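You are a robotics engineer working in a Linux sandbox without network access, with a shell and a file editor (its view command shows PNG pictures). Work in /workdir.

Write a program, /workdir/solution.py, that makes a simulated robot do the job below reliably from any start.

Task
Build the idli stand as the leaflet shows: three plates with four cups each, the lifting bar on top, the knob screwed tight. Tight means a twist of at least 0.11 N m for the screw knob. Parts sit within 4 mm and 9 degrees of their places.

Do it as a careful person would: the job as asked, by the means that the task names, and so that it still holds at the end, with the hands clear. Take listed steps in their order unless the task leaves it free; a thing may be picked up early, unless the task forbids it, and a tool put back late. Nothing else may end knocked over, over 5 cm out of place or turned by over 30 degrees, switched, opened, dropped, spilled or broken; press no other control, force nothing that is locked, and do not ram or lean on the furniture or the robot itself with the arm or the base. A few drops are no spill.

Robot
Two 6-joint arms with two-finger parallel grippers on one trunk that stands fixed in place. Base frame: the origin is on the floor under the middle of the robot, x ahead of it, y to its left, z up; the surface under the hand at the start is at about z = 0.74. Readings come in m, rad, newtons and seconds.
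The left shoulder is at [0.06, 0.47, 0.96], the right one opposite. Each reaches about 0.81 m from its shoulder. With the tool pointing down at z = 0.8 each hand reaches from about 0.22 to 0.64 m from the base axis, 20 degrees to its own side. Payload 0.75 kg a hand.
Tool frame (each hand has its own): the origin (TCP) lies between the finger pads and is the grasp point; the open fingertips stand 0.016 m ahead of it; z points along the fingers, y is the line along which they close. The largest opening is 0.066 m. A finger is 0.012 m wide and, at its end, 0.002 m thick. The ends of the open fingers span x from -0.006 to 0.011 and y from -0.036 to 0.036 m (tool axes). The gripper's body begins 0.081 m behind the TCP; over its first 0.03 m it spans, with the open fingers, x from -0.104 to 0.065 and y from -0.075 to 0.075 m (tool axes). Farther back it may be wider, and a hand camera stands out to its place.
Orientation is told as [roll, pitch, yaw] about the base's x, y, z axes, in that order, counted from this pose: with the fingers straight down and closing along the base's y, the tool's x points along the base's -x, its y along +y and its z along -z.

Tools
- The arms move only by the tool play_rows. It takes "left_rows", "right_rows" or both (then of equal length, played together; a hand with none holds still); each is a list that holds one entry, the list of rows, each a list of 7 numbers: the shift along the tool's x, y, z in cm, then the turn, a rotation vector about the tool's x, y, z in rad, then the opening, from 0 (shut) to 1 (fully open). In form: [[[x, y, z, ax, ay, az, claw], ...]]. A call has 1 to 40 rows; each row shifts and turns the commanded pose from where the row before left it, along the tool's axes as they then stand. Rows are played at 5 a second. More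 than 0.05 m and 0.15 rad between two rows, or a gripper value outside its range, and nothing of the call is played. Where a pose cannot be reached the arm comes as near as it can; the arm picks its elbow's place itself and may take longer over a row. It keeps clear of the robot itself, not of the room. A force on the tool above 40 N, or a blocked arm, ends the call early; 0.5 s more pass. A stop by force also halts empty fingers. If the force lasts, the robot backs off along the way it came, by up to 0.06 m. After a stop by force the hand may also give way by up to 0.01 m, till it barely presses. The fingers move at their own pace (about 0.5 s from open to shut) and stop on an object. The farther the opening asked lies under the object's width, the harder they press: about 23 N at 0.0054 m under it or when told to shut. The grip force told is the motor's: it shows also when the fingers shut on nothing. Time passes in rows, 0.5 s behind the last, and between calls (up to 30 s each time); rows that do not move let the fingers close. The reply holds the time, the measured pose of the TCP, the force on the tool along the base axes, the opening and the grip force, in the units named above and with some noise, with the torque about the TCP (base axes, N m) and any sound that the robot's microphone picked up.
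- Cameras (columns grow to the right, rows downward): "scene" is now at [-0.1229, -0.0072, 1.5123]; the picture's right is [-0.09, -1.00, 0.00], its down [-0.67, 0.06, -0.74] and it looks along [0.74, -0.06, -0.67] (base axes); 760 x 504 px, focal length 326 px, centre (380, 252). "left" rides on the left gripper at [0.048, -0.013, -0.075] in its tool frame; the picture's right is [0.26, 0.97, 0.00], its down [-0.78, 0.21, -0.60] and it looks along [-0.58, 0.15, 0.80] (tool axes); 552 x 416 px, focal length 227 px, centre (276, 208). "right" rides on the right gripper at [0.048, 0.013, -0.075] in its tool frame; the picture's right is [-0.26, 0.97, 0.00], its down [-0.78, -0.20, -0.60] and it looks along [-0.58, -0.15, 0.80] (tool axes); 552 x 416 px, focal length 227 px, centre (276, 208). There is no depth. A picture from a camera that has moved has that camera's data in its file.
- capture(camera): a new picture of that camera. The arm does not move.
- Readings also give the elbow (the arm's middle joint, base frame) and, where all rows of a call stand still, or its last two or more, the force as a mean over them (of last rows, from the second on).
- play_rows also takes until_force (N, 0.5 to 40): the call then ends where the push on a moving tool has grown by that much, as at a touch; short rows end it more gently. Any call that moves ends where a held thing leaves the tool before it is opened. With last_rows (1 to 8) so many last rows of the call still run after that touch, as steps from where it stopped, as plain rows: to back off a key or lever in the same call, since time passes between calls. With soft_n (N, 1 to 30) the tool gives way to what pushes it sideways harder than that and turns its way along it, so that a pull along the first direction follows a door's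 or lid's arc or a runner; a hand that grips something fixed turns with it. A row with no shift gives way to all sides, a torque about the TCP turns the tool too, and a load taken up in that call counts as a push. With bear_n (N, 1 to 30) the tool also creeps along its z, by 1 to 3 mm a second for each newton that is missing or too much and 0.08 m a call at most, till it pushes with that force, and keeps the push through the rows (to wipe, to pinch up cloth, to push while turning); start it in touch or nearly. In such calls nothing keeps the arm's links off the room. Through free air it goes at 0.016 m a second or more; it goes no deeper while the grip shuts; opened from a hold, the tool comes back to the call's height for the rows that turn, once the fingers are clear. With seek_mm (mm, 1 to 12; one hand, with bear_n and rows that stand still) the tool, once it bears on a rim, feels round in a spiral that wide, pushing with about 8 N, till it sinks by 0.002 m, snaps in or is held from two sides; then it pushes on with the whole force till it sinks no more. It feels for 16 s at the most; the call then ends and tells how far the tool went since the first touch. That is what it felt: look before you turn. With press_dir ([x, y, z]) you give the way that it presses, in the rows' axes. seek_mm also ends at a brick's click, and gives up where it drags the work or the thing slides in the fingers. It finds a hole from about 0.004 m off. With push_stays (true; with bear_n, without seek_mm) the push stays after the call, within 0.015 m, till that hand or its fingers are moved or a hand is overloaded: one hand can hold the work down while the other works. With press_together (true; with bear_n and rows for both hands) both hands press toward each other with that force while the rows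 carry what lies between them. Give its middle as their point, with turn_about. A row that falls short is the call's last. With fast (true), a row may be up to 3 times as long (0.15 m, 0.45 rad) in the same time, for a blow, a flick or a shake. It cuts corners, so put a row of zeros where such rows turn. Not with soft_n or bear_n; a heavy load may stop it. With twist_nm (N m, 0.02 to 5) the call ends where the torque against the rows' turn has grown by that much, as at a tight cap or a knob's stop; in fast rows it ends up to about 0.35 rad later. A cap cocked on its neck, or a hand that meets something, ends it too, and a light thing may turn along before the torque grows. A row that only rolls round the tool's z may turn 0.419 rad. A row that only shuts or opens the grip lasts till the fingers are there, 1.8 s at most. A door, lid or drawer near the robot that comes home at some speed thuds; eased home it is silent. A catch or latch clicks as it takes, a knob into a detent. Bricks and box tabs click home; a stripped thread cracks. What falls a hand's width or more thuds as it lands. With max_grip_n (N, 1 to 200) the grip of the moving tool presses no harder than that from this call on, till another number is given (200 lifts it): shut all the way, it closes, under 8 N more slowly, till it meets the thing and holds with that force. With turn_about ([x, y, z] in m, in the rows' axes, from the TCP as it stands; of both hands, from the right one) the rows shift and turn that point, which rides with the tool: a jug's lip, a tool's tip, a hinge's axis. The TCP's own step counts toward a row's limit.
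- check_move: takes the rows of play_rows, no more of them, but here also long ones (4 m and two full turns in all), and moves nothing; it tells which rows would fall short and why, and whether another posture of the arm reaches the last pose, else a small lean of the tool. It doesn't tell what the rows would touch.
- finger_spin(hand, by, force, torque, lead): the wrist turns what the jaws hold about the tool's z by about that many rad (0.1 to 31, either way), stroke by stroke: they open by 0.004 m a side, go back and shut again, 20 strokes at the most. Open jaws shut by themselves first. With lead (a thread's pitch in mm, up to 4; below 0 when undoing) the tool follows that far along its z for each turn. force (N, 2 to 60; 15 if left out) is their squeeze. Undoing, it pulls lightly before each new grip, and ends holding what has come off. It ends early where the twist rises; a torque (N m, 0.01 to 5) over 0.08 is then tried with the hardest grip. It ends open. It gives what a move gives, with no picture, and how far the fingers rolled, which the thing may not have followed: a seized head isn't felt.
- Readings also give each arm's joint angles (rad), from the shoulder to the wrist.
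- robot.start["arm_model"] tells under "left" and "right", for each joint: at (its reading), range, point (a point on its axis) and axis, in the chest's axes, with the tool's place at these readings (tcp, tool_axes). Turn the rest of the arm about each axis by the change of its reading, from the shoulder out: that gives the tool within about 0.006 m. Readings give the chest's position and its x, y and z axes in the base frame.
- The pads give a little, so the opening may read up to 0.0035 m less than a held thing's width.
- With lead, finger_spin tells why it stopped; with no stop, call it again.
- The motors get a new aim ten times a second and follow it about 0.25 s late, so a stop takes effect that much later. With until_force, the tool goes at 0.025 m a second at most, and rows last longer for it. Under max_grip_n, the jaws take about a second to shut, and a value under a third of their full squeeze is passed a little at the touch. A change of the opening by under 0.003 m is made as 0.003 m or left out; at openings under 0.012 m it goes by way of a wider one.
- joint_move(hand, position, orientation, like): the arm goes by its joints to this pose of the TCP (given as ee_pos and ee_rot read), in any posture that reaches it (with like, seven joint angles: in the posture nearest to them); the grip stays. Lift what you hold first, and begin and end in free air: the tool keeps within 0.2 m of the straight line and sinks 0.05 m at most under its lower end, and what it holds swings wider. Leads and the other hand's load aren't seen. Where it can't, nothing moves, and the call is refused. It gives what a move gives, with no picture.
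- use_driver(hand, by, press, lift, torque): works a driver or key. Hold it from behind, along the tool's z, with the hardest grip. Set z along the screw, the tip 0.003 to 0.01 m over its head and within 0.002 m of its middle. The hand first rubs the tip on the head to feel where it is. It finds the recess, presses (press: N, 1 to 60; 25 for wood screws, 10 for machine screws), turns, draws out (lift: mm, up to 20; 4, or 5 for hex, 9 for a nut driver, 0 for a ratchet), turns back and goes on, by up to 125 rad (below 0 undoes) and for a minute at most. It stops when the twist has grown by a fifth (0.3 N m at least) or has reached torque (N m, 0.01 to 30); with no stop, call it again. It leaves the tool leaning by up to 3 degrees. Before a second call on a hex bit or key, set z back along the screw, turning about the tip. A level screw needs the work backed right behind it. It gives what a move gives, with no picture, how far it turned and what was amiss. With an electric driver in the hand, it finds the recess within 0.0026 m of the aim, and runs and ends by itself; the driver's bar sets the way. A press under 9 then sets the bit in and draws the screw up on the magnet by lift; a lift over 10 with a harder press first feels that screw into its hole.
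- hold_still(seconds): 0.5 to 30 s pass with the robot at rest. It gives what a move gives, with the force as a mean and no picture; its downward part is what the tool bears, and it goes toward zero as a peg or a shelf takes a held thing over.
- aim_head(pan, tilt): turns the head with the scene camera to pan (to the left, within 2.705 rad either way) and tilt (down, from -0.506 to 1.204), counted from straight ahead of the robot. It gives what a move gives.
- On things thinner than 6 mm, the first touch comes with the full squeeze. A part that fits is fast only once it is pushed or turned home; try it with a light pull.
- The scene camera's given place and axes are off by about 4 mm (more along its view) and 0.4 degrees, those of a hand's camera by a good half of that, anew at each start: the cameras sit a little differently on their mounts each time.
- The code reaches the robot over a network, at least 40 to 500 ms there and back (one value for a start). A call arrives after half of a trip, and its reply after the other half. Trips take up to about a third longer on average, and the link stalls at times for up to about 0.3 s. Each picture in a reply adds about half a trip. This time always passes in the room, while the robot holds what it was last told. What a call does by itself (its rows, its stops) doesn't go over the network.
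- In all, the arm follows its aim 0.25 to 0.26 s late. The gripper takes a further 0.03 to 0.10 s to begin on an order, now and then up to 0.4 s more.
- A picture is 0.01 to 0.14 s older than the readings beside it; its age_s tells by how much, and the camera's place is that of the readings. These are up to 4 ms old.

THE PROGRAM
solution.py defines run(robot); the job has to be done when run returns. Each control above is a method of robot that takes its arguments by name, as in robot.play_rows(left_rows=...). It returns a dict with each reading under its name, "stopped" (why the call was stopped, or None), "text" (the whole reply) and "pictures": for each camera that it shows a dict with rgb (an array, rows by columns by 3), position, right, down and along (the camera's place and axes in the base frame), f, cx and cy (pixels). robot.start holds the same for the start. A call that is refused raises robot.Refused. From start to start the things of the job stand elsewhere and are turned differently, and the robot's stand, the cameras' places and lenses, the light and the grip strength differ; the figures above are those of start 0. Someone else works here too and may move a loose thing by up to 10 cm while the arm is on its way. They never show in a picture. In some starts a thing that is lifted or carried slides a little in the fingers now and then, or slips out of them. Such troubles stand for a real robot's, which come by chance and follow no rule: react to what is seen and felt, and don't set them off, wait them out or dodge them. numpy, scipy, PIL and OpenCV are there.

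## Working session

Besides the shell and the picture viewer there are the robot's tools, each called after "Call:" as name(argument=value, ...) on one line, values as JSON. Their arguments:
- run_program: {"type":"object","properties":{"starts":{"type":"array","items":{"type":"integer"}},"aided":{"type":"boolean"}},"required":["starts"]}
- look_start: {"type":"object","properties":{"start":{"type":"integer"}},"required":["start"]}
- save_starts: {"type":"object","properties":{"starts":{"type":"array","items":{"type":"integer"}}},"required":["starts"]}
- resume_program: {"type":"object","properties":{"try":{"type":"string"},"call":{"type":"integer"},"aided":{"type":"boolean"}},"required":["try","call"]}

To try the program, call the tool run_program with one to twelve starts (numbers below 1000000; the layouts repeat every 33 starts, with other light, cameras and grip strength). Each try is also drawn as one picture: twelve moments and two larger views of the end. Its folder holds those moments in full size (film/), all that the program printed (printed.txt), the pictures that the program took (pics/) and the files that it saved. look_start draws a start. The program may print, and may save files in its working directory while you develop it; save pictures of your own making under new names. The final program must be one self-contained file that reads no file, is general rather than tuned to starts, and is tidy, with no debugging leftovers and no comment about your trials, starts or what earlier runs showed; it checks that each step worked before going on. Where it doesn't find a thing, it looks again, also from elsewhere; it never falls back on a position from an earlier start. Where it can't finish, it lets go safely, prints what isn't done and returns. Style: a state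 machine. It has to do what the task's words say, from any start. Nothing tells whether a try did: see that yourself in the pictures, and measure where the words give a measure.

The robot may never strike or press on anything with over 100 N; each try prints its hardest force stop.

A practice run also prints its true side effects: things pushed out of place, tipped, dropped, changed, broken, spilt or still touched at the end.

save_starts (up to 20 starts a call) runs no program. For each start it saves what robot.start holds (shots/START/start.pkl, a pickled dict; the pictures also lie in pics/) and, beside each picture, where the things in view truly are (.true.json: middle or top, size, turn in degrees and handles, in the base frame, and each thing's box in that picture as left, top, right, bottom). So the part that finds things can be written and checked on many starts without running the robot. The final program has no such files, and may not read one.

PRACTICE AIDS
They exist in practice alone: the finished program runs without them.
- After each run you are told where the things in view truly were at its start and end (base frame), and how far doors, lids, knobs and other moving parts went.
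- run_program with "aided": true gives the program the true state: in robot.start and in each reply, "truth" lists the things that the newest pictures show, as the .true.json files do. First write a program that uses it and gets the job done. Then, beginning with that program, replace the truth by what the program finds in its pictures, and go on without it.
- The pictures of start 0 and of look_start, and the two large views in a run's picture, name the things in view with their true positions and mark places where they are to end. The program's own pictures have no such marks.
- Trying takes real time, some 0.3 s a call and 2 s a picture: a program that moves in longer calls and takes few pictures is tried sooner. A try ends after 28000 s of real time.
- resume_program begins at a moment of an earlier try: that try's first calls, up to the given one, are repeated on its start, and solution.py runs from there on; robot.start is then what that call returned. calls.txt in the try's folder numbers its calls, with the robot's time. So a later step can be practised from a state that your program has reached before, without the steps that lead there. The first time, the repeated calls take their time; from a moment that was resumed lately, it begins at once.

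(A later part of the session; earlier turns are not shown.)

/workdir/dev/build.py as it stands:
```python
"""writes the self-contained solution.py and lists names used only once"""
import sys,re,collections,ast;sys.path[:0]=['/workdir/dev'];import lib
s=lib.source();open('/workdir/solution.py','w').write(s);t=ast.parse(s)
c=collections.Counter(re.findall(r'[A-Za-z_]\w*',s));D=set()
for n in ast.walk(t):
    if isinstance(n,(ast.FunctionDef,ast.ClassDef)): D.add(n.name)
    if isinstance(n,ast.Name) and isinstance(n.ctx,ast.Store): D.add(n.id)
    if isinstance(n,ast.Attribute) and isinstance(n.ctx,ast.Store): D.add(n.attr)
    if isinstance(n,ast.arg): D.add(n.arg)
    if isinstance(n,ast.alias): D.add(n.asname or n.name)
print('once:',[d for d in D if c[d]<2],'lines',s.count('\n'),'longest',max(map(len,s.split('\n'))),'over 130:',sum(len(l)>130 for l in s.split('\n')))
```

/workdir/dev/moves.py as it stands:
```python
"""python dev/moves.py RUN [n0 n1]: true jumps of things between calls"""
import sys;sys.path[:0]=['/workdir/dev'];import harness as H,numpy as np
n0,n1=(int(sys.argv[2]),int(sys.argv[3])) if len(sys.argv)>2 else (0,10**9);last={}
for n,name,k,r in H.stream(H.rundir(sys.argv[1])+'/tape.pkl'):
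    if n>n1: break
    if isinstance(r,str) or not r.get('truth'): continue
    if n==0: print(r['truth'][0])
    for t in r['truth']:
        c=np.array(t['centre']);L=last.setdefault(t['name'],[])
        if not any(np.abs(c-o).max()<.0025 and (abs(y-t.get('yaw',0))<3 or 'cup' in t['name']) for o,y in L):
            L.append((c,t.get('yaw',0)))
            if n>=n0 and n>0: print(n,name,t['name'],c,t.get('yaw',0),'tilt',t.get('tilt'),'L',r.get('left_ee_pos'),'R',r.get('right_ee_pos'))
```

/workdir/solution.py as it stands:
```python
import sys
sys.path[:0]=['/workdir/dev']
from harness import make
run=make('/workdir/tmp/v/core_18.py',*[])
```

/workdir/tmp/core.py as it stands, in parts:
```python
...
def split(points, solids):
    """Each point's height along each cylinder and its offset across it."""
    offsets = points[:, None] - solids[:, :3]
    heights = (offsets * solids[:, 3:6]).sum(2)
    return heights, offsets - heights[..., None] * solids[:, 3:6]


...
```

Call:
run_program(starts=[32,112,113,65,98,134,137,141,144,148], aided=true)

```text
start 32: the program ran to its end; ended at 1216 s after 495 calls; force stops 0; side effects: none; picture: runs/037_start32/film.png
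truly, at the start (base frame, m): idli stand middle [0.541, -0.059, 0.841], turned -90.0 degrees; idli plate middle [0.678, 0.376, 0.774], turned 180.0 degrees; idli cup middle [0.417, -0.198, 0.765], turned -90.0 degrees; idli cup middle [0.368, -0.446, 0.756], turned -143.0 degrees; idli cup middle [0.478, -0.292, 0.765], turned 8.0 degrees; idli cup middle [0.497, -0.198, 0.765], turned -90.0 degrees; idli plate middle [0.623, 0.154, 0.774], turned -79.0 degrees; idli cup middle [0.571, -0.287, 0.765], turned 164.0 degrees; idli cup middle [0.464, -0.429, 0.761], turned 172.0 degrees; idli cup middle [0.396, -0.318, 0.765], turned -119.0 degrees; idli cup middle [0.538, -0.449, 0.756], turned -179.0 degrees; idli plate middle [0.43, 0.38, 0.774], turned -158.0 degrees; idli cup middle [0.577, -0.362, 0.765], turned -90.0 degrees; idli cup middle [0.731, -0.177, 0.756], turned -173.0 degrees; idli cup middle [0.742, -0.3, 0.756], turned 169.0 degrees; idli cup middle [0.7, -0.444, 0.756], turned 121.0 degrees
truly, at the end (base frame, m): idli stand middle [0.413, -0.066, 0.841], turned -129.0 degrees; idli plate middle [0.413, -0.066, 0.891], turned 143.0 degrees; idli cup middle [0.366, -0.071, 0.818], turned -78.0 degrees; idli cup middle [0.422, -0.113, 0.768], turned 30.0 degrees; idli cup middle [0.405, -0.021, 0.768], turned -69.0 degrees; idli plate middle [0.413, -0.067, 0.791], turned -125.0 degrees; idli cup middle [0.418, -0.113, 0.818], turned -7.0 degrees; idli cup middle [0.366, -0.074, 0.768], turned -87.0 degrees; idli cup middle [0.461, -0.061, 0.868], turned -110.0 degrees; idli plate middle [0.413, -0.066, 0.841], turned 141.0 degrees; idli cup middle [0.409, -0.019, 0.818], turned -35.0 degrees; idli cup middle [0.407, -0.019, 0.868], turned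 -112.0 degrees; idli cup middle [0.421, -0.114, 0.868], turned -139.0 degrees; idli cup middle [0.366, -0.074, 0.868], turned 120.0 degrees; lifting bar middle [0.413, -0.067, 0.922], turned -37.0 degrees; screw knob middle [0.413, -0.066, 0.941], turned -139.0 degrees
fetch: the cup has shifted
verify: the cup does not sit right
The stand is built and the knob is tight.
seated 17 tight True troubles 2 real 1720 cpu 146

start 112: the program ran to its end; ended at 1181 s after 468 calls; force stops 0; side effects: none; picture: runs/037_start112/film.png
truly, at the start (base frame, m): idli stand middle [0.464, -0.054, 0.841], turned -95.0 degrees; idli plate middle [0.627, 0.39, 0.774], turned 19.0 degrees; idli cup middle [0.346, -0.278, 0.765], turned 81.0 degrees; idli cup middle [0.556, -0.282, 0.765], turned 102.0 degrees; idli cup middle [0.344, -0.38, 0.765], turned -126.0 degrees; idli cup middle [0.447, -0.198, 0.765], turned -90.0 degrees; idli plate middle [0.573, 0.154, 0.774], turned -79.0 degrees; idli cup middle [0.54, -0.45, 0.756], turned -87.0 degrees; idli cup middle [0.447, -0.376, 0.765], turned -87.0 degrees; idli cup middle [0.527, -0.198, 0.765], turned -90.0 degrees; idli cup middle [0.481, -0.268, 0.765], turned 178.0 degrees; idli plate middle [0.369, 0.366, 0.774], turned -82.0 degrees; idli cup middle [0.426, -0.457, 0.756], turned 165.0 degrees; idli cup middle [0.662, -0.172, 0.761], turned 164.0 degrees; idli cup middle [0.709, -0.26, 0.756], turned -39.0 degrees; idli cup middle [0.67, -0.388, 0.761], turned 75.0 degrees
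truly, at the end (base frame, m): idli stand middle [0.385, -0.049, 0.841], turned -127.0 degrees; idli plate middle [0.385, -0.049, 0.891], turned -36.0 degrees; idli cup middle [0.393, -0.095, 0.768], turned 94.0 degrees; idli cup middle [0.39, -0.095, 0.818], turned -103.0 degrees; idli plate middle [0.385, -0.049, 0.791], turned -125.0 degrees; idli cup middle [0.393, -0.095, 0.868], turned -46.0 degrees; idli cup middle [0.338, -0.053, 0.818], turned -44.0 degrees; idli cup middle [0.377, -0.003, 0.768], turned -59.0 degrees; idli cup middle [0.338, -0.057, 0.768], turned -143.0 degrees; idli plate middle [0.385, -0.049, 0.841], turned -130.0 degrees; idli cup middle [0.378, -0.002, 0.868], turned -110.0 degrees; idli cup middle [0.381, -0.002, 0.818], turned 121.0 degrees; idli cup middle [0.432, -0.041, 0.868], turned -15.0 degrees; idli cup middle [0.337, -0.057, 0.868], turned 34.0 degrees; lifting bar middle [0.385, -0.049, 0.922], turned -39.0 degrees; screw knob middle [0.385, -0.049, 0.941], turned -12.0 degrees
The stand is built and the knob is tight.
seated 17 tight True troubles 0 real 1676 cpu 160

start 113: the program ran to its end; ended at 1133 s after 440 calls; force stops 0; side effects: none; picture: runs/037_start113/film.png
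truly, at the start (base frame, m): idli stand middle [0.493, -0.038, 0.841], turned 179.0 degrees; idli plate middle [0.534, 0.32, 0.774], turned -94.0 degrees; idli cup middle [0.309, -0.453, 0.756], turned -57.0 degrees; idli cup middle [0.472, -0.435, 0.756], turned -96.0 degrees; idli cup middle [0.317, -0.362, 0.765], turned -90.0 degrees; idli cup middle [0.397, -0.198, 0.765], turned -90.0 degrees; idli plate middle [0.522, 0.149, 0.774], turned -83.0 degrees; idli cup middle [0.479, -0.267, 0.765], turned -158.0 degrees; idli cup middle [0.395, -0.45, 0.756], turned -26.0 degrees; idli cup middle [0.319, -0.197, 0.765], turned 30.0 degrees; idli cup middle [0.319, -0.289, 0.765], turned 23.0 degrees; idli plate middle [0.364, 0.383, 0.774], turned 89.0 degrees; idli cup middle [0.477, -0.362, 0.765], turned -90.0 degrees; idli cup middle [0.624, -0.11, 0.756], turned 119.0 degrees; idli cup middle [0.613, -0.271, 0.76], turned 161.0 degrees; idli cup middle [0.549, -0.456, 0.756], turned -43.0 degrees
truly, at the end (base frame, m): idli stand middle [0.348, -0.046, 0.841], turned 145.0 degrees; idli plate middle [0.348, -0.046, 0.841], turned -125.0 degrees; idli cup middle [0.357, -0.093, 0.868], turned -11.0 degrees; idli cup middle [0.395, -0.037, 0.868], turned -24.0 degrees; idli plate middle [0.348, -0.046, 0.791], turned -125.0 degrees; idli cup middle [0.356, -0.091, 0.768], turned -131.0 degrees; idli cup middle [0.34, 0.001, 0.868], turned 46.0 degrees; idli cup middle [0.301, -0.055, 0.768], turned 48.0 degrees; idli plate middle [0.348, -0.046, 0.891], turned 56.0 degrees; idli cup middle [0.302, -0.054, 0.818], turned -48.0 degrees; idli cup middle [0.341, 0.001, 0.818], turned 98.0 degrees; idli cup middle [0.356, -0.092, 0.818], turned -130.0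 degrees; idli cup middle [0.302, -0.056, 0.868], turned 17.0 degrees; lifting bar middle [0.348, -0.046, 0.922], turned -128.0 degrees; screw knob middle [0.348, -0.046, 0.941], turned 25.0 degrees; blue chopping board middle [0.437, -0.28, 0.744], turned -90.0 degrees
The stand is built and the knob is tight.
seated 17 tight True troubles 0 real 1633 cpu 137

start 65: the program ran to its end; ended at 1386 s after 512 calls; force stops 0; side effects: none; picture: runs/037_start65/film.png
truly, at the start (base frame, m): idli stand middle [0.541, -0.059, 0.841], turned -90.0 degrees; idli plate middle [0.678, 0.376, 0.774], turned 180.0 degrees; idli cup middle [0.417, -0.198, 0.765], turned -90.0 degrees; idli cup middle [0.368, -0.446, 0.756], turned -143.0 degrees; idli cup middle [0.478, -0.292, 0.765], turned 8.0 degrees; idli cup middle [0.497, -0.198, 0.765], turned -90.0 degrees; idli plate middle [0.623, 0.154, 0.774], turned -79.0 degrees; idli cup middle [0.571, -0.287, 0.765], turned 164.0 degrees; idli cup middle [0.464, -0.429, 0.761], turned 172.0 degrees; idli cup middle [0.396, -0.318, 0.765], turned -119.0 degrees; idli cup middle [0.538, -0.449, 0.756], turned -179.0 degrees; idli plate middle [0.43, 0.38, 0.774], turned -158.0 degrees; idli cup middle [0.577, -0.362, 0.765], turned -90.0 degrees; idli cup middle [0.731, -0.177, 0.756], turned -173.0 degrees; idli cup middle [0.742, -0.3, 0.756], turned 169.0 degrees; idli cup middle [0.7, -0.444, 0.756], turned 121.0 degrees
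truly, at the end (base frame, m): idli stand middle [0.41, -0.065, 0.841], turned -39.0 degrees; idli plate middle [0.41, -0.065, 0.891], turned 142.0 degrees; idli cup middle [0.415, -0.112, 0.818], turned -138.0 degrees; idli cup middle [0.363, -0.072, 0.868], turned -161.0 degrees; idli cup middle [0.403, -0.018, 0.768], turned -83.0 degrees; idli plate middle [0.41, -0.066, 0.791], turned -125.0 degrees; idli cup middle [0.363, -0.074, 0.768], turned -176.0 degrees; idli cup middle [0.406, -0.018, 0.818], turned -113.0 degrees; idli cup middle [0.418, -0.112, 0.768], turned -101.0 degrees; idli cup middle [0.363, -0.069, 0.818], turned -122.0 degrees; idli plate middle [0.41, -0.065, 0.841], turned 141.0 degrees; idli cup middle [0.458, -0.058, 0.868], turned 179.0 degrees; idli cup middle [0.404, -0.016, 0.868], turned -138.0 degrees; idli cup middle [0.417, -0.111, 0.868], turned 174.0 degrees; lifting bar middle [0.41, -0.065, 0.922], turned -38.0 degrees; screw knob middle [0.41, -0.065, 0.941], turned -125.0 degrees
fetch: the right arm was stopped on its way
carry: the right arm was stopped on its way
The stand is built and the knob is tight.
seated 17 tight True troubles 2 real 1879 cpu 195

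start 98: the program ran to its end; ended at 1123 s after 447 calls; force stops 0; side effects: none; picture: runs/037_start98/film.png
truly, at the start (base frame, m): idli stand middle [0.541, -0.059, 0.841], turned -90.0 degrees; idli plate middle [0.678, 0.376, 0.774], turned 180.0 degrees; idli cup middle [0.417, -0.198, 0.765], turned -90.0 degrees; idli cup middle [0.368, -0.445, 0.756], turned -143.0 degrees; idli cup middle [0.478, -0.292, 0.765], turned 9.0 degrees; idli cup middle [0.497, -0.198, 0.765], turned -90.0 degrees; idli plate middle [0.623, 0.154, 0.774], turned -79.0 degrees; idli cup middle [0.571, -0.287, 0.765], turned 164.0 degrees; idli cup middle [0.464, -0.429, 0.761], turned 172.0 degrees; idli cup middle [0.396, -0.318, 0.765], turned -119.0 degrees; idli cup middle [0.538, -0.449, 0.756], turned -179.0 degrees; idli plate middle [0.43, 0.38, 0.774], turned -158.0 degrees; idli cup middle [0.577, -0.362, 0.765], turned -90.0 degrees; idli cup middle [0.731, -0.177, 0.756], turned -173.0 degrees; idli cup middle [0.742, -0.3, 0.756], turned 169.0 degrees; idli cup middle [0.7, -0.444, 0.756], turned 121.0 degrees
truly, at the end (base frame, m): idli stand middle [0.397, -0.061, 0.841], turned -131.0 degrees; idli plate middle [0.397, -0.061, 0.891], turned 139.0 degrees; idli cup middle [0.35, -0.065, 0.818], turned -76.0 degrees; idli cup middle [0.351, -0.066, 0.768], turned 35.0 degrees; idli plate middle [0.397, -0.062, 0.791], turned -130.0 degrees; idli cup middle [0.398, -0.109, 0.818], turned 6.0 degrees; idli cup middle [0.401, -0.109, 0.768], turned -98.0 degrees; idli cup middle [0.394, -0.012, 0.868], turned -113.0 degrees; idli plate middle [0.396, -0.061, 0.841], turned 139.0 degrees; idli cup middle [0.393, -0.013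, 0.818], turned -37.0 degrees; idli cup middle [0.445, -0.057, 0.868], turned 175.0 degrees; idli cup middle [0.35, -0.064, 0.868], turned -170.0 degrees; idli cup middle [0.401, -0.108, 0.868], turned 169.0 degrees; lifting bar middle [0.396, -0.061, 0.922], turned -41.0 degrees; screw knob middle [0.397, -0.061, 0.941], turned 170.0 degrees
The stand is built and the knob is tight.
seated 17 tight True troubles 0 real 1665 cpu 165

start 134: the program ran to its end; ended at 1229 s after 464 calls; force stops 0; side effects: none; picture: runs/037_start134/film.png
truly, at the start (base frame, m): idli stand middle [0.453, -0.045, 0.841], turned -84.0 degrees; idli plate middle [0.523, 0.326, 0.774], turned -90.0 degrees; idli cup middle [0.328, -0.196, 0.765], turned 83.0 degrees; idli cup middle [0.291, -0.316, 0.765], turned -22.0 degrees; idli cup middle [0.36, -0.459, 0.756], turned -38.0 degrees; idli cup middle [0.506, -0.451, 0.756], turned 75.0 degrees; idli plate middle [0.523, 0.154, 0.774], turned -79.0 degrees; idli cup middle [0.397, -0.28, 0.765], turned -90.0 degrees; idli cup middle [0.284, -0.422, 0.76], turned 1.0 degrees; idli cup middle [0.435, -0.209, 0.765], turned 47.0 degrees; idli cup middle [0.399, -0.385, 0.765], turned -1.0 degrees; idli plate middle [0.351, 0.326, 0.774], turned -68.0 degrees; idli cup middle [0.495, -0.362, 0.765], turned 99.0 degrees; idli cup middle [0.579, -0.078, 0.756], turned -119.0 degrees; idli cup middle [0.642, -0.281, 0.756], turned 25.0 degrees; idli cup middle [0.648, -0.459, 0.756], turned -13.0 degrees
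truly, at the end (base frame, m): idli stand middle [0.357, -0.05, 0.841], turned -126.0 degrees; idli plate middle [0.357, -0.051, 0.891], turned -126.0 degrees; idli cup middle [0.351, -0.004, 0.818], turned 43.0 degrees; idli cup middle [0.405, -0.044, 0.868], turned 53.0 degrees; idli cup middle [0.311, -0.058, 0.868], turned 145.0 degrees; idli plate middle [0.358, -0.05, 0.791], turned -128.0 degrees; idli cup middle [0.363, -0.096, 0.768], turned -64.0 degrees; idli cup middle [0.349, -0.002, 0.868], turned 118.0 degrees; idli plate middle [0.357, -0.05, 0.841], turned -127.0 degrees; idli cup middle [0.311, -0.057, 0.818], turned 149.0 degrees; idli cup middle [0.312, -0.056, 0.768], turned -159.0 degrees; idli cup middle [0.364, -0.096, 0.818], turned 77.0 degrees; idli cup middle [0.365, -0.097, 0.868], turned 39.0 degrees; lifting bar middle [0.357, -0.051, 0.922], turned -36.0 degrees; screw knob middle [0.357, -0.05, 0.941], turned -123.0 degrees; blue chopping board middle [0.437, -0.28, 0.744], turned -90.0 degrees
The stand is built and the knob is tight.
seated 17 tight True troubles 0 real 1764 cpu 177

start 137: the program ran to its end; ended at 1210 s after 466 calls; force stops 0; side effects: none; picture: runs/037_start137/film.png
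truly, at the start (base frame, m): idli stand middle [0.475, -0.048, 0.841], turned -159.0 degrees; idli plate middle [0.608, 0.359, 0.774], turned -93.0 degrees; idli cup middle [0.337, -0.191, 0.765], turned 12.0 degrees; idli cup middle [0.3, -0.298, 0.761], turned 112.0 degrees; idli cup middle [0.446, -0.455, 0.756], turned 4.0 degrees; idli cup middle [0.447, -0.198, 0.765], turned -90.0 degrees; idli plate middle [0.573, 0.154, 0.774], turned -79.0 degrees; idli cup middle [0.349, -0.389, 0.765], turned 5.0 degrees; idli cup middle [0.447, -0.362, 0.765], turned -90.0 degrees; idli cup middle [0.527, -0.198, 0.765], turned -90.0 degrees; idli cup middle [0.54, -0.306, 0.765], turned -2.0 degrees; idli plate middle [0.401, 0.326, 0.774], turned -68.0 degrees; idli cup middle [0.53, -0.388, 0.765], turned 96.0 degrees; idli cup middle [0.663, -0.103, 0.756], turned 29.0 degrees; idli cup middle [0.643, -0.271, 0.765], turned 1.0 degrees; idli cup middle [0.621, -0.402, 0.765], turned -120.0 degrees
truly, at the end (base frame, m): idli stand middle [0.385, -0.052, 0.841], turned 159.0 degrees; idli plate middle [0.384, -0.052, 0.891], turned -109.0 degrees; idli cup middle [0.403, -0.095, 0.818], turned 58.0 degrees; idli cup middle [0.406, -0.097, 0.868], turned 58.0 degrees; idli cup middle [0.365, -0.01, 0.768], turned -69.0 degrees; idli plate middle [0.385, -0.052, 0.791], turned -110.0 degrees; idli cup middle [0.427, -0.033, 0.868], turned 86.0 degrees; idli cup middle [0.365, -0.008, 0.818], turned -26.0 degrees; idli cup middle [0.404, -0.094, 0.768], turned -68.0 degrees; idli plate middle [0.384, -0.052, 0.841], turned -112.0 degrees; idli cup middle [0.364, -0.009, 0.868], turned 149.0 degrees; idli cup middle [0.342, -0.072, 0.768], turned 7.0 degrees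; idli cup middle [0.341, -0.071, 0.818], turned 25.0 degrees; idli cup middle [0.34, -0.074, 0.868], turned -67.0 degrees; lifting bar middle [0.384, -0.053, 0.922], turned -112.0 degrees; screw knob middle [0.385, -0.052, 0.941], turned -30.0 degrees
The stand is built and the knob is tight.
seated 17 tight True troubles 0 real 1690 cpu 156

start 141: the program ran to its end; ended at 1196 s after 446 calls; force stops 0; side effects: none; picture: runs/037_start141/film.png
truly, at the start (base frame, m): idli stand middle [0.521, -0.046, 0.841], turned 86.0 degrees; idli plate middle [0.637, 0.381, 0.774], turned 160.0 degrees; idli cup middle [0.447, -0.321, 0.765], turned -39.0 degrees; idli cup middle [0.302, -0.193, 0.761], turned -99.0 degrees; idli cup middle [0.367, -0.362, 0.765], turned -90.0 degrees; idli cup middle [0.449, -0.216, 0.765], turned 132.0 degrees; idli plate middle [0.581, 0.147, 0.774], turned -79.0 degrees; idli cup middle [0.339, -0.446, 0.756], turned -44.0 degrees; idli cup middle [0.523, -0.446, 0.756], turned -180.0 degrees; idli cup middle [0.555, -0.195, 0.765], turned 175.0 degrees; idli cup middle [0.534, -0.287, 0.765], turned -105.0 degrees; idli plate middle [0.409, 0.319, 0.774], turned -68.0 degrees; idli cup middle [0.303, -0.29, 0.761], turned -14.0 degrees; idli cup middle [0.635, -0.199, 0.765], turned -11.0 degrees; idli cup middle [0.607, -0.28, 0.765], turned -90.0 degrees; idli cup middle [0.671, -0.445, 0.756], turned 100.0 degrees
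truly, at the end (base frame, m): idli stand middle [0.389, -0.057, 0.841], turned 136.0 degrees; idli plate middle [0.389, -0.057, 0.891], turned 140.0 degrees; idli cup middle [0.387, -0.009, 0.818], turned 10.0 degrees; idli cup middle [0.389, -0.105, 0.818], turned -75.0 degrees; idli plate middle [0.39, -0.058, 0.791], turned -134.0 degrees; idli cup middle [0.439, -0.053, 0.868], turned 37.0 degrees; idli cup middle [0.342, -0.061, 0.868], turned -112.0 degrees; idli cup middle [0.343, -0.058, 0.768], turned -165.0 degrees; idli plate middle [0.389, -0.057, 0.841], turned -133.0 degrees; idli cup middle [0.39, -0.104, 0.768], turned -82.0 degrees; idli cup middle [0.343, -0.058, 0.818], turned 7.0 degrees; idli cup middle [0.384, -0.008, 0.868], turned -55.0 degrees; idli cup middle [0.393, -0.104, 0.868], turned 151.0 degrees; lifting bar middle [0.389, -0.057, 0.922], turned -44.0 degrees; screw knob middle [0.389, -0.057, 0.941], turned -71.0 degrees; blue chopping board middle [0.487, -0.28, 0.744], turned -90.0 degrees
The stand is built and the knob is tight.
seated 17 tight True troubles 0 real 1743 cpu 165

start 144: the program ran to its end; ended at 1164 s after 433 calls; force stops 0; side effects: none; picture: runs/037_start144/film.png
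truly, at the start (base frame, m): idli stand middle [0.445, 0.013, 0.841], turned -83.0 degrees; idli plate middle [0.523, 0.376, 0.774], turned -90.0 degrees; idli cup middle [0.317, -0.148, 0.765], turned -90.0 degrees; idli cup middle [0.317, -0.23, 0.765], turned -90.0 degrees; idli cup middle [0.342, -0.312, 0.765], turned 111.0 degrees; idli cup middle [0.447, -0.315, 0.765], turned 99.0 degrees; idli plate middle [0.523, 0.204, 0.774], turned -79.0 degrees; idli cup middle [0.397, -0.23, 0.765], turned -90.0 degrees; idli cup middle [0.319, -0.409, 0.756], turned -19.0 degrees; idli cup middle [0.477, -0.148, 0.765], turned -90.0 degrees; idli cup middle [0.477, -0.23, 0.765], turned -90.0 degrees; idli plate middle [0.351, 0.376, 0.774], turned -68.0 degrees; idli cup middle [0.454, -0.4, 0.756], turned -98.0 degrees; idli cup middle [0.547, -0.193, 0.765], turned 92.0 degrees; idli cup middle [0.662, -0.234, 0.756], turned -70.0 degrees; idli cup middle [0.55, -0.267, 0.765], turned 97.0 degrees
truly, at the end (base frame, m): idli stand middle [0.335, -0.012, 0.841], turned -121.0 degrees; idli plate middle [0.335, -0.013, 0.891], turned -121.0 degrees; idli cup middle [0.348, -0.057, 0.768], turned -87.0 degrees; idli cup middle [0.29, -0.027, 0.818], turned 143.0 degrees; idli plate middle [0.335, -0.012, 0.791], turned -118.0 degrees; idli cup middle [0.29, -0.027, 0.768], turned -55.0 degrees; idli cup middle [0.346, -0.059, 0.868], turned -18.0 degrees; idli plate middle [0.335, -0.013, 0.841], turned -118.0 degrees; idli cup middle [0.29, -0.024, 0.868], turned -39.0 degrees; idli cup middle [0.321, 0.032, 0.818], turned 133.0 degrees; idli cup middle [0.324, 0.032, 0.868], turned -27.0 degrees; idli cup middle [0.381, -0.001, 0.868], turned 141.0 degrees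; lifting bar middle [0.335, -0.013, 0.922], turned -122.0 degrees; screw knob middle [0.335, -0.012, 0.941], turned 95.0 degrees; green chopping board middle [0.437, 0.29, 0.744], turned -90.0 degrees; blue chopping board middle [0.437, -0.23, 0.744], turned -90.0 degrees
The stand is built and the knob is tight.
seated 17 tight True troubles 0 real 1667 cpu 149

start 148: the program ran to its end; ended at 1283 s after 476 calls; force stops 0; side effects: none; picture: runs/037_start148/film.png
truly, at the start (base frame, m): idli stand middle [0.434, 0.019, 0.841], turned -7.0 degrees; idli plate middle [0.514, 0.417, 0.774], turned 25.0 degrees; idli cup middle [0.387, -0.305, 0.765], turned -158.0 degrees; idli cup middle [0.317, -0.23, 0.765], turned -90.0 degrees; idli cup middle [0.317, -0.312, 0.765], turned -90.0 degrees; idli cup middle [0.397, -0.148, 0.765], turned -90.0 degrees; idli plate middle [0.523, 0.204, 0.774], turned -79.0 degrees; idli cup middle [0.379, -0.212, 0.765], turned -90.0 degrees; idli cup middle [0.278, -0.4, 0.756], turned -102.0 degrees; idli cup middle [0.48, -0.201, 0.765], turned -70.0 degrees; idli cup middle [0.373, -0.409, 0.756], turned 36.0 degrees; idli plate middle [0.317, 0.432, 0.774], turned -178.0 degrees; idli cup middle [0.471, -0.346, 0.765], turned 129.0 degrees; idli cup middle [0.601, -0.039, 0.756], turned -78.0 degrees; idli cup middle [0.624, -0.229, 0.761], turned -84.0 degrees; idli cup middle [0.573, -0.348, 0.765], turned -123.0 degrees
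truly, at the end (base frame, m): idli stand middle [0.338, 0.0, 0.841], turned -30.0 degrees; idli plate middle [0.338, 0.0, 0.891], turned -26.0 degrees; idli cup middle [0.323, 0.044, 0.818], turned -84.0 degrees; idli cup middle [0.352, -0.045, 0.768], turned -88.0 degrees; idli plate middle [0.338, -0.001, 0.791], turned -117.0 degrees; idli cup middle [0.381, 0.015, 0.868], turned 6.0 degrees; idli cup middle [0.293, -0.017, 0.768], turned -39.0 degrees; idli cup middle [0.322, 0.044, 0.868], turned 111.0 degrees; idli plate middle [0.338, 0.0, 0.841], turned 154.0 degrees; idli cup middle [0.293, -0.017, 0.818], turned 173.0 degrees; idli cup middle [0.294, -0.017, 0.868], turned 63.0 degrees; idli cup middle [0.354, -0.047, 0.868], turned -88.0 degrees; lifting bar middle [0.338, -0.001, 0.922], turned -29.0 degrees; screw knob middle [0.338, 0.0, 0.941], turned 16.0 degrees; green chopping board middle [0.437, 0.29, 0.744], turned -90.0 degrees; blue chopping board middle [0.437, -0.23, 0.744], turned -90.0 degrees
The stand is built and the knob is tight.
seated 17 tight True troubles 0 real 1801 cpu 177
```

```bash
cd /workdir; n=$(grep "verify RAISED" runs/037_start32/log.txt | awk '{print $1}'); awk -v n=$n '$1>=n-22 && $1<=n+22' runs/037_start32/log.txt | cut -c1-150; python dev/moves.py 037_start32 $((n-25)) $((n+25)) | cut -c1-130
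python - <<'E'
import sys,glob;sys.path[:0]=['/workdir/dev'];import harness as H,numpy as np,re
for run in ('026','037'):
    M=[];F=[]
    for f in glob.glob(f'/workdir/runs/{run}_*/log.txt'):
        for l in open(f):
            if ' 0.022 miss' in l:
                v=[np.array(x.split(),float) for x in re.findall(r'\[([^\]]*)\]',l)];M.append(np.linalg.norm(v[0]));F.append(np.linalg.norm(v[2]))
    print(run,len(M),'miss',np.percentile(M,[50,90,99,100]).round(1),'F',np.percentile(F,[50,90,99,100]).round(1))
E
```

```text
 304    792       move r 0.008 miss [-2.2 -0.1  2.1] [ 0.2 -0.1 -0.4] F [ 3.   2.9 -2.5]
 304    792 let_go -> verify cpu 0.0 
 305    792    look r P3:64 C12:57/2.8 C16:59/2.2 C14:70/1.8
 305    792 verify -> choose cpu 0.3 miss 0.0 0.0mm 0.0deg
 305    792 choose -> fetch cpu 0.1 C13 at [ 0.69 -0.45  0.74] tilt 0 right lean 40 worth 4.0 seat 14
 306    800       move r 0.035 miss [-1.   1.2 -1.8] [-0.1  0.5  0.3] F [-6.3 -2.   2.2]
 307    800    look r C13:78
 308    803       move r 0.008 miss [-0.3  0.7 -0.2] [-0.1  0.6  0.2] F [-7.4 -1.4  2.4]
 310    807       move r 0.012 miss [-1.9 -0.5 -2.6] [ 0.1  0.8 -0.2] F [-1.5 -0.4 -3.5]
 310    807 fetch -> carry cpu 0.3 gap 47.5 F [-1.5 -0.4 -3.5]
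 311    807    look r C13:55/1.5
 312    818       move r 0.022 miss [ 1.1 -3.3 -2.1] [ 0.   0.3 -0.3] F [-0.1  0.5  1.2]
 313    818    look r P3:92 C13:71/11.1 C12:67 C17:67 B4:53/1.9
 313    818 carry -> lower cpu 4.7 gap 47.5 F [-0.1  0.5  1.2]
 314    822       move r 0.008 miss [ 0.  -1.7 -1.1] [-0.3  0.2  0.7] F [1.3 0.1 1. ]
 315    824       move r 0.004 miss [-0.3 -2.  -2.5] [-0.7  0.2  0.6] F [-0.1 -0.4  1.9]
 316    825       move r 0.004 miss [-0.5 -2.1 -2.7] [-0.6  0.2  0.5] F [-1.2 -3.1 -0.4]
 317    827       move r 0.004 miss [-1.  -1.8 -2. ] [-0.6  0.2  0.1] F [-1.4 -4.8  0.3]
 318    828       move r 0.007 miss [1.3 3.8 7.9] [ 1.1 -0.5  0.8] F [1.8 1.  7.7]
 319    830       move r 0.004 miss [ 1.9  3.9 11.2] [ 1.8 -0.8  0.4] F [ 0.  -0.5 10.2]
 320    831       move r 0.004 miss [ 2.1  3.8 14.8] [ 1.6 -1.   0.5] F [ 1.2 -2.3 12.4]
 320    831 lower -> let_go cpu 0.1 
 322    837       move r 0.008 miss [ 0.5 -0.2  3.6] [ 0.3 -0.6  0.3] F [ 2.3  4.9 -1.5]
 322    837 let_go -> verify cpu 0.0 
 323    837    look r P3:69 c13?:15/1.6 C11:63/4.0 C12:54 c17?:44 C16:55/2.0 C14:69
 324    845       move r 0.035 miss [-1.5 -1.1 -3. ] [-0.2  1.  -0.2] F [-4.5 -3.3  0.3]
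 325    845    look r P3:63 C12:71/1.6 c13?:36/1.7 c16?:50/1.7 C11:51 C14:75 c17?:42/2.0
 325    845 verify RAISED Trouble('the cup does not sit right')
 327    850       move r 0.008 miss [-0.3 -2.  -3.1] [-0.2  1.1 -0.9] F [-0.7  0.  -2.4]
 327    850 recover -> choose cpu 0.0 
 327    850 choose -> search cpu 0.0 
 328    853       move r 0.035 miss [-1.1  2.2  0.8] [ 0.5 -0.3 -0.2] F [ 3.9  4.3 -0.7]
 329    853    look r P3:67 C12:75/1.9 C17:58/1.4 C14:59/1.2
 329    853 search -> choose cpu 2.7 
 329    853 choose -> examine cpu 0.0 
 330    858       move r 0.035 miss [-1.6 -1.3 -1.2] [-0.4  0.2 -0.5] F [-3.7 -4.8 -2.3]
 331    858    look r P3:72 C13:65/2.0 C12:65/1.9 C17:62/1.4 C14:89
 331    858 examine -> choose cpu 0.3 
 331    858 choose -> fetch cpu 0.1 C13 at [ 0.351 -0.065  0.862] tilt 33 right lean 40 worth 3.6 seat 14
 332    863       move r 0.035 miss [ 1.4  2.6 -0.6] [-0.  -0.4 -0.2] F [1.1 1.6 1.9]
 333    863    look r P3:62 C13:74/2.2 C17:68 B4:54/1.3 C12:56 C14:64
 334    867       move r 0.008 miss [ 4.4 -0.9  1.5] [ 0.5 -0.2 -0.5] F [ 0.5 -0.2  1.8]
 335    869       move r 0.004 miss [-1.1 -1.7 -1.6] [-0.8  0.3 -0.4] F [-0.6 -2.1  1.3]
 337    873       move r 0.012 miss [ 1.4  1.3 -0.3] [-0.1 -0.2  0.3] F [-1.3 -0.8 -4.1]
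 337    873 fetch -> carry cpu 0.5 gap 47.7 F [-1.3 -0.8 -4.1]
 338    873    look r P3:70 C13:55/1.8 C17:73/1.4 B4:58 C12:64/1.5
 339    877       move r 0.022 miss [3.  1.7 2.5] [-0.  -0.6  0.2] F [-3.3 -9.3 -0.7]
 340    877    look r P3:80 C13:68 C17:78/1.2 c14?:48/1.4
 340    877 carry -> lower cpu 1.9 gap 47.7 F [-3.3 -9.3 -0.7]
 341    880       move r 0.008 miss [2.8 1.7 4.4] [ 0.2 -0.6  0.1] F [1.  0.7 2.1]
 342    881       move r 0.004 miss [1.  1.7 0.8] [ 0.3 -0.2  0. ] F [2.6 4.9 0.8]
 343    883       move r 0.004 miss [ 0.4  1.4 -0.1] [ 0.3 -0.   0.1] F [ 2.5  8.8 -1.3]
 344    885       move r 0.007 miss [-0.  -0.9  1. ] [-0.2 -0.2  0.1] F [0.5 0.6 3.8]
 344    885 lower -> let_go cpu 0.0 
 346    889       move r 0.008 miss [2.6 2.5 3.8] [ 0.1 -0.4  0.2] F [-3.  -9.5 -1.9]
 346    889 let_go -> verify cpu 0.0 
 347    889    look r P3:79 C17:74/1.8 C13:76/1.8 C11:68/2.4 c14?:42 C12:66/1.5
 347    889 verify -> choose cpu 0.5 miss 0.0 0.0mm 0.0deg
 347    889 choose -> fetch cpu 0.1 B4 at [0.491 0.153 0.748] tilt 0 left lean 35 worth 3.4 seat 15
{'name': 'idli stand', 'centre': [0.541, -0.059, 0.841], 'size': [0.14, 0.14, 0.202], 'yaw': -90.0, 'tilt': 0, 'foot_top_z': [0.74
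300 play_rows idli cup [ 0.416 -0.116  0.884] -140.0 tilt 2 L [0.2656, 0.4562, 1.0825] R [0.4161, -0.1207, 0.9066]
302 play_rows idli cup [ 0.419 -0.115  0.868] -140.0 tilt 1 L [0.2656, 0.4562, 1.0825] R [0.4195, -0.1199, 0.8897]
310 play_rows idli cup [ 0.7   -0.444  0.809] 120.0 tilt 1 L [0.2656, 0.4563, 1.0826] R [0.6949, -0.4427, 0.8305]
312 play_rows idli cup [ 0.367 -0.077  0.911] 172.0 tilt 0 L [0.2656, 0.4563, 1.0826] R [0.3618, -0.0794, 0.9318]
314 play_rows idli cup [ 0.356 -0.076  0.898] 172.0 tilt 8 L [0.2655, 0.4563, 1.0826] R [0.3484, -0.0798, 0.9177]
315 play_rows idli cup [ 0.356 -0.076  0.895] 172.0 tilt 8 L [0.2655, 0.4563, 1.0826] R [0.348, -0.0801, 0.9152]
318 play_rows idli cup [ 0.357 -0.07   0.883] 171.0 tilt 2 L [0.2655, 0.4563, 1.0826] R [0.3497, -0.0744, 0.9027]
321 play_rows idli cup [ 0.362 -0.07   0.876] 155.0 tilt 33 L [0.2655, 0.4563, 1.0826] R [0.3505, -0.0744, 0.9008]
336 play_rows idli cup [ 0.362 -0.073  0.876] 155.0 tilt 33 L [0.2655, 0.4563, 1.0827] R [0.3654, -0.0783, 0.8938]
337 play_rows idli cup [ 0.363 -0.072  0.931] 156.0 tilt 33 L [0.2655, 0.4563, 1.0827] R [0.3667, -0.077, 0.9483]
339 play_rows idli cup [ 0.369 -0.071  0.916] 121.0 tilt 0 L [0.2655, 0.4563, 1.0827] R [0.3652, -0.0674, 0.9329]
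341 play_rows idli cup [ 0.368 -0.071  0.895] 121.0 tilt 0 L [0.2655, 0.4563, 1.0827] R [0.3649, -0.068, 0.9123]
342 play_rows idli cup [ 0.367 -0.071  0.891] 121.0 tilt 0 L [0.2655, 0.4563, 1.0827] R [0.3631, -0.0681, 0.9077]
344 play_rows idli cup [ 0.365 -0.074  0.868] 121.0 tilt 0 L [0.2655, 0.4563, 1.0827] R [0.362, -0.0708, 0.8849]
345 play_rows idli cup [ 0.422 -0.113  0.868] -138.0 tilt 0 L [0.2655, 0.4563, 1.0827] R [0.3622, -0.0709, 0.8851]
026 227 miss [2.  4.2 5.3 6.3] F [ 4.2  9.2 11.7 13.2]
037 175 miss [2.2 4.2 5.7 6.1] F [ 7.2 10.  11.7 12.3]
```

```bash
cd /workdir && python dev/build.py && wc -l solution.py && ls tmp/v | tail -5
```

```text
once: ['__add__', '__sub__', '__matmul__', '__post_init__'] lines 2190 longest 144 over 130: 11
2190 solution.py
core_7.py
core_8.py
core_9.py
standalone_028.py
standalone_034.py
```

```bash
cd /workdir && cp solution.py tmp/v/standalone_038.py && python -c "import ast;ast.parse(open('solution.py').read());print('ok')" && grep -n "open(\|pickle\|truth\|import " solution.py | head -30
```

```text
ok
7:from copy import copy
8:from dataclasses import dataclass
9:from functools import lru_cache
10:from itertools import product
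12:import cv2
13:import numpy as np
14:from scipy.spatial.transform import Rotation
```

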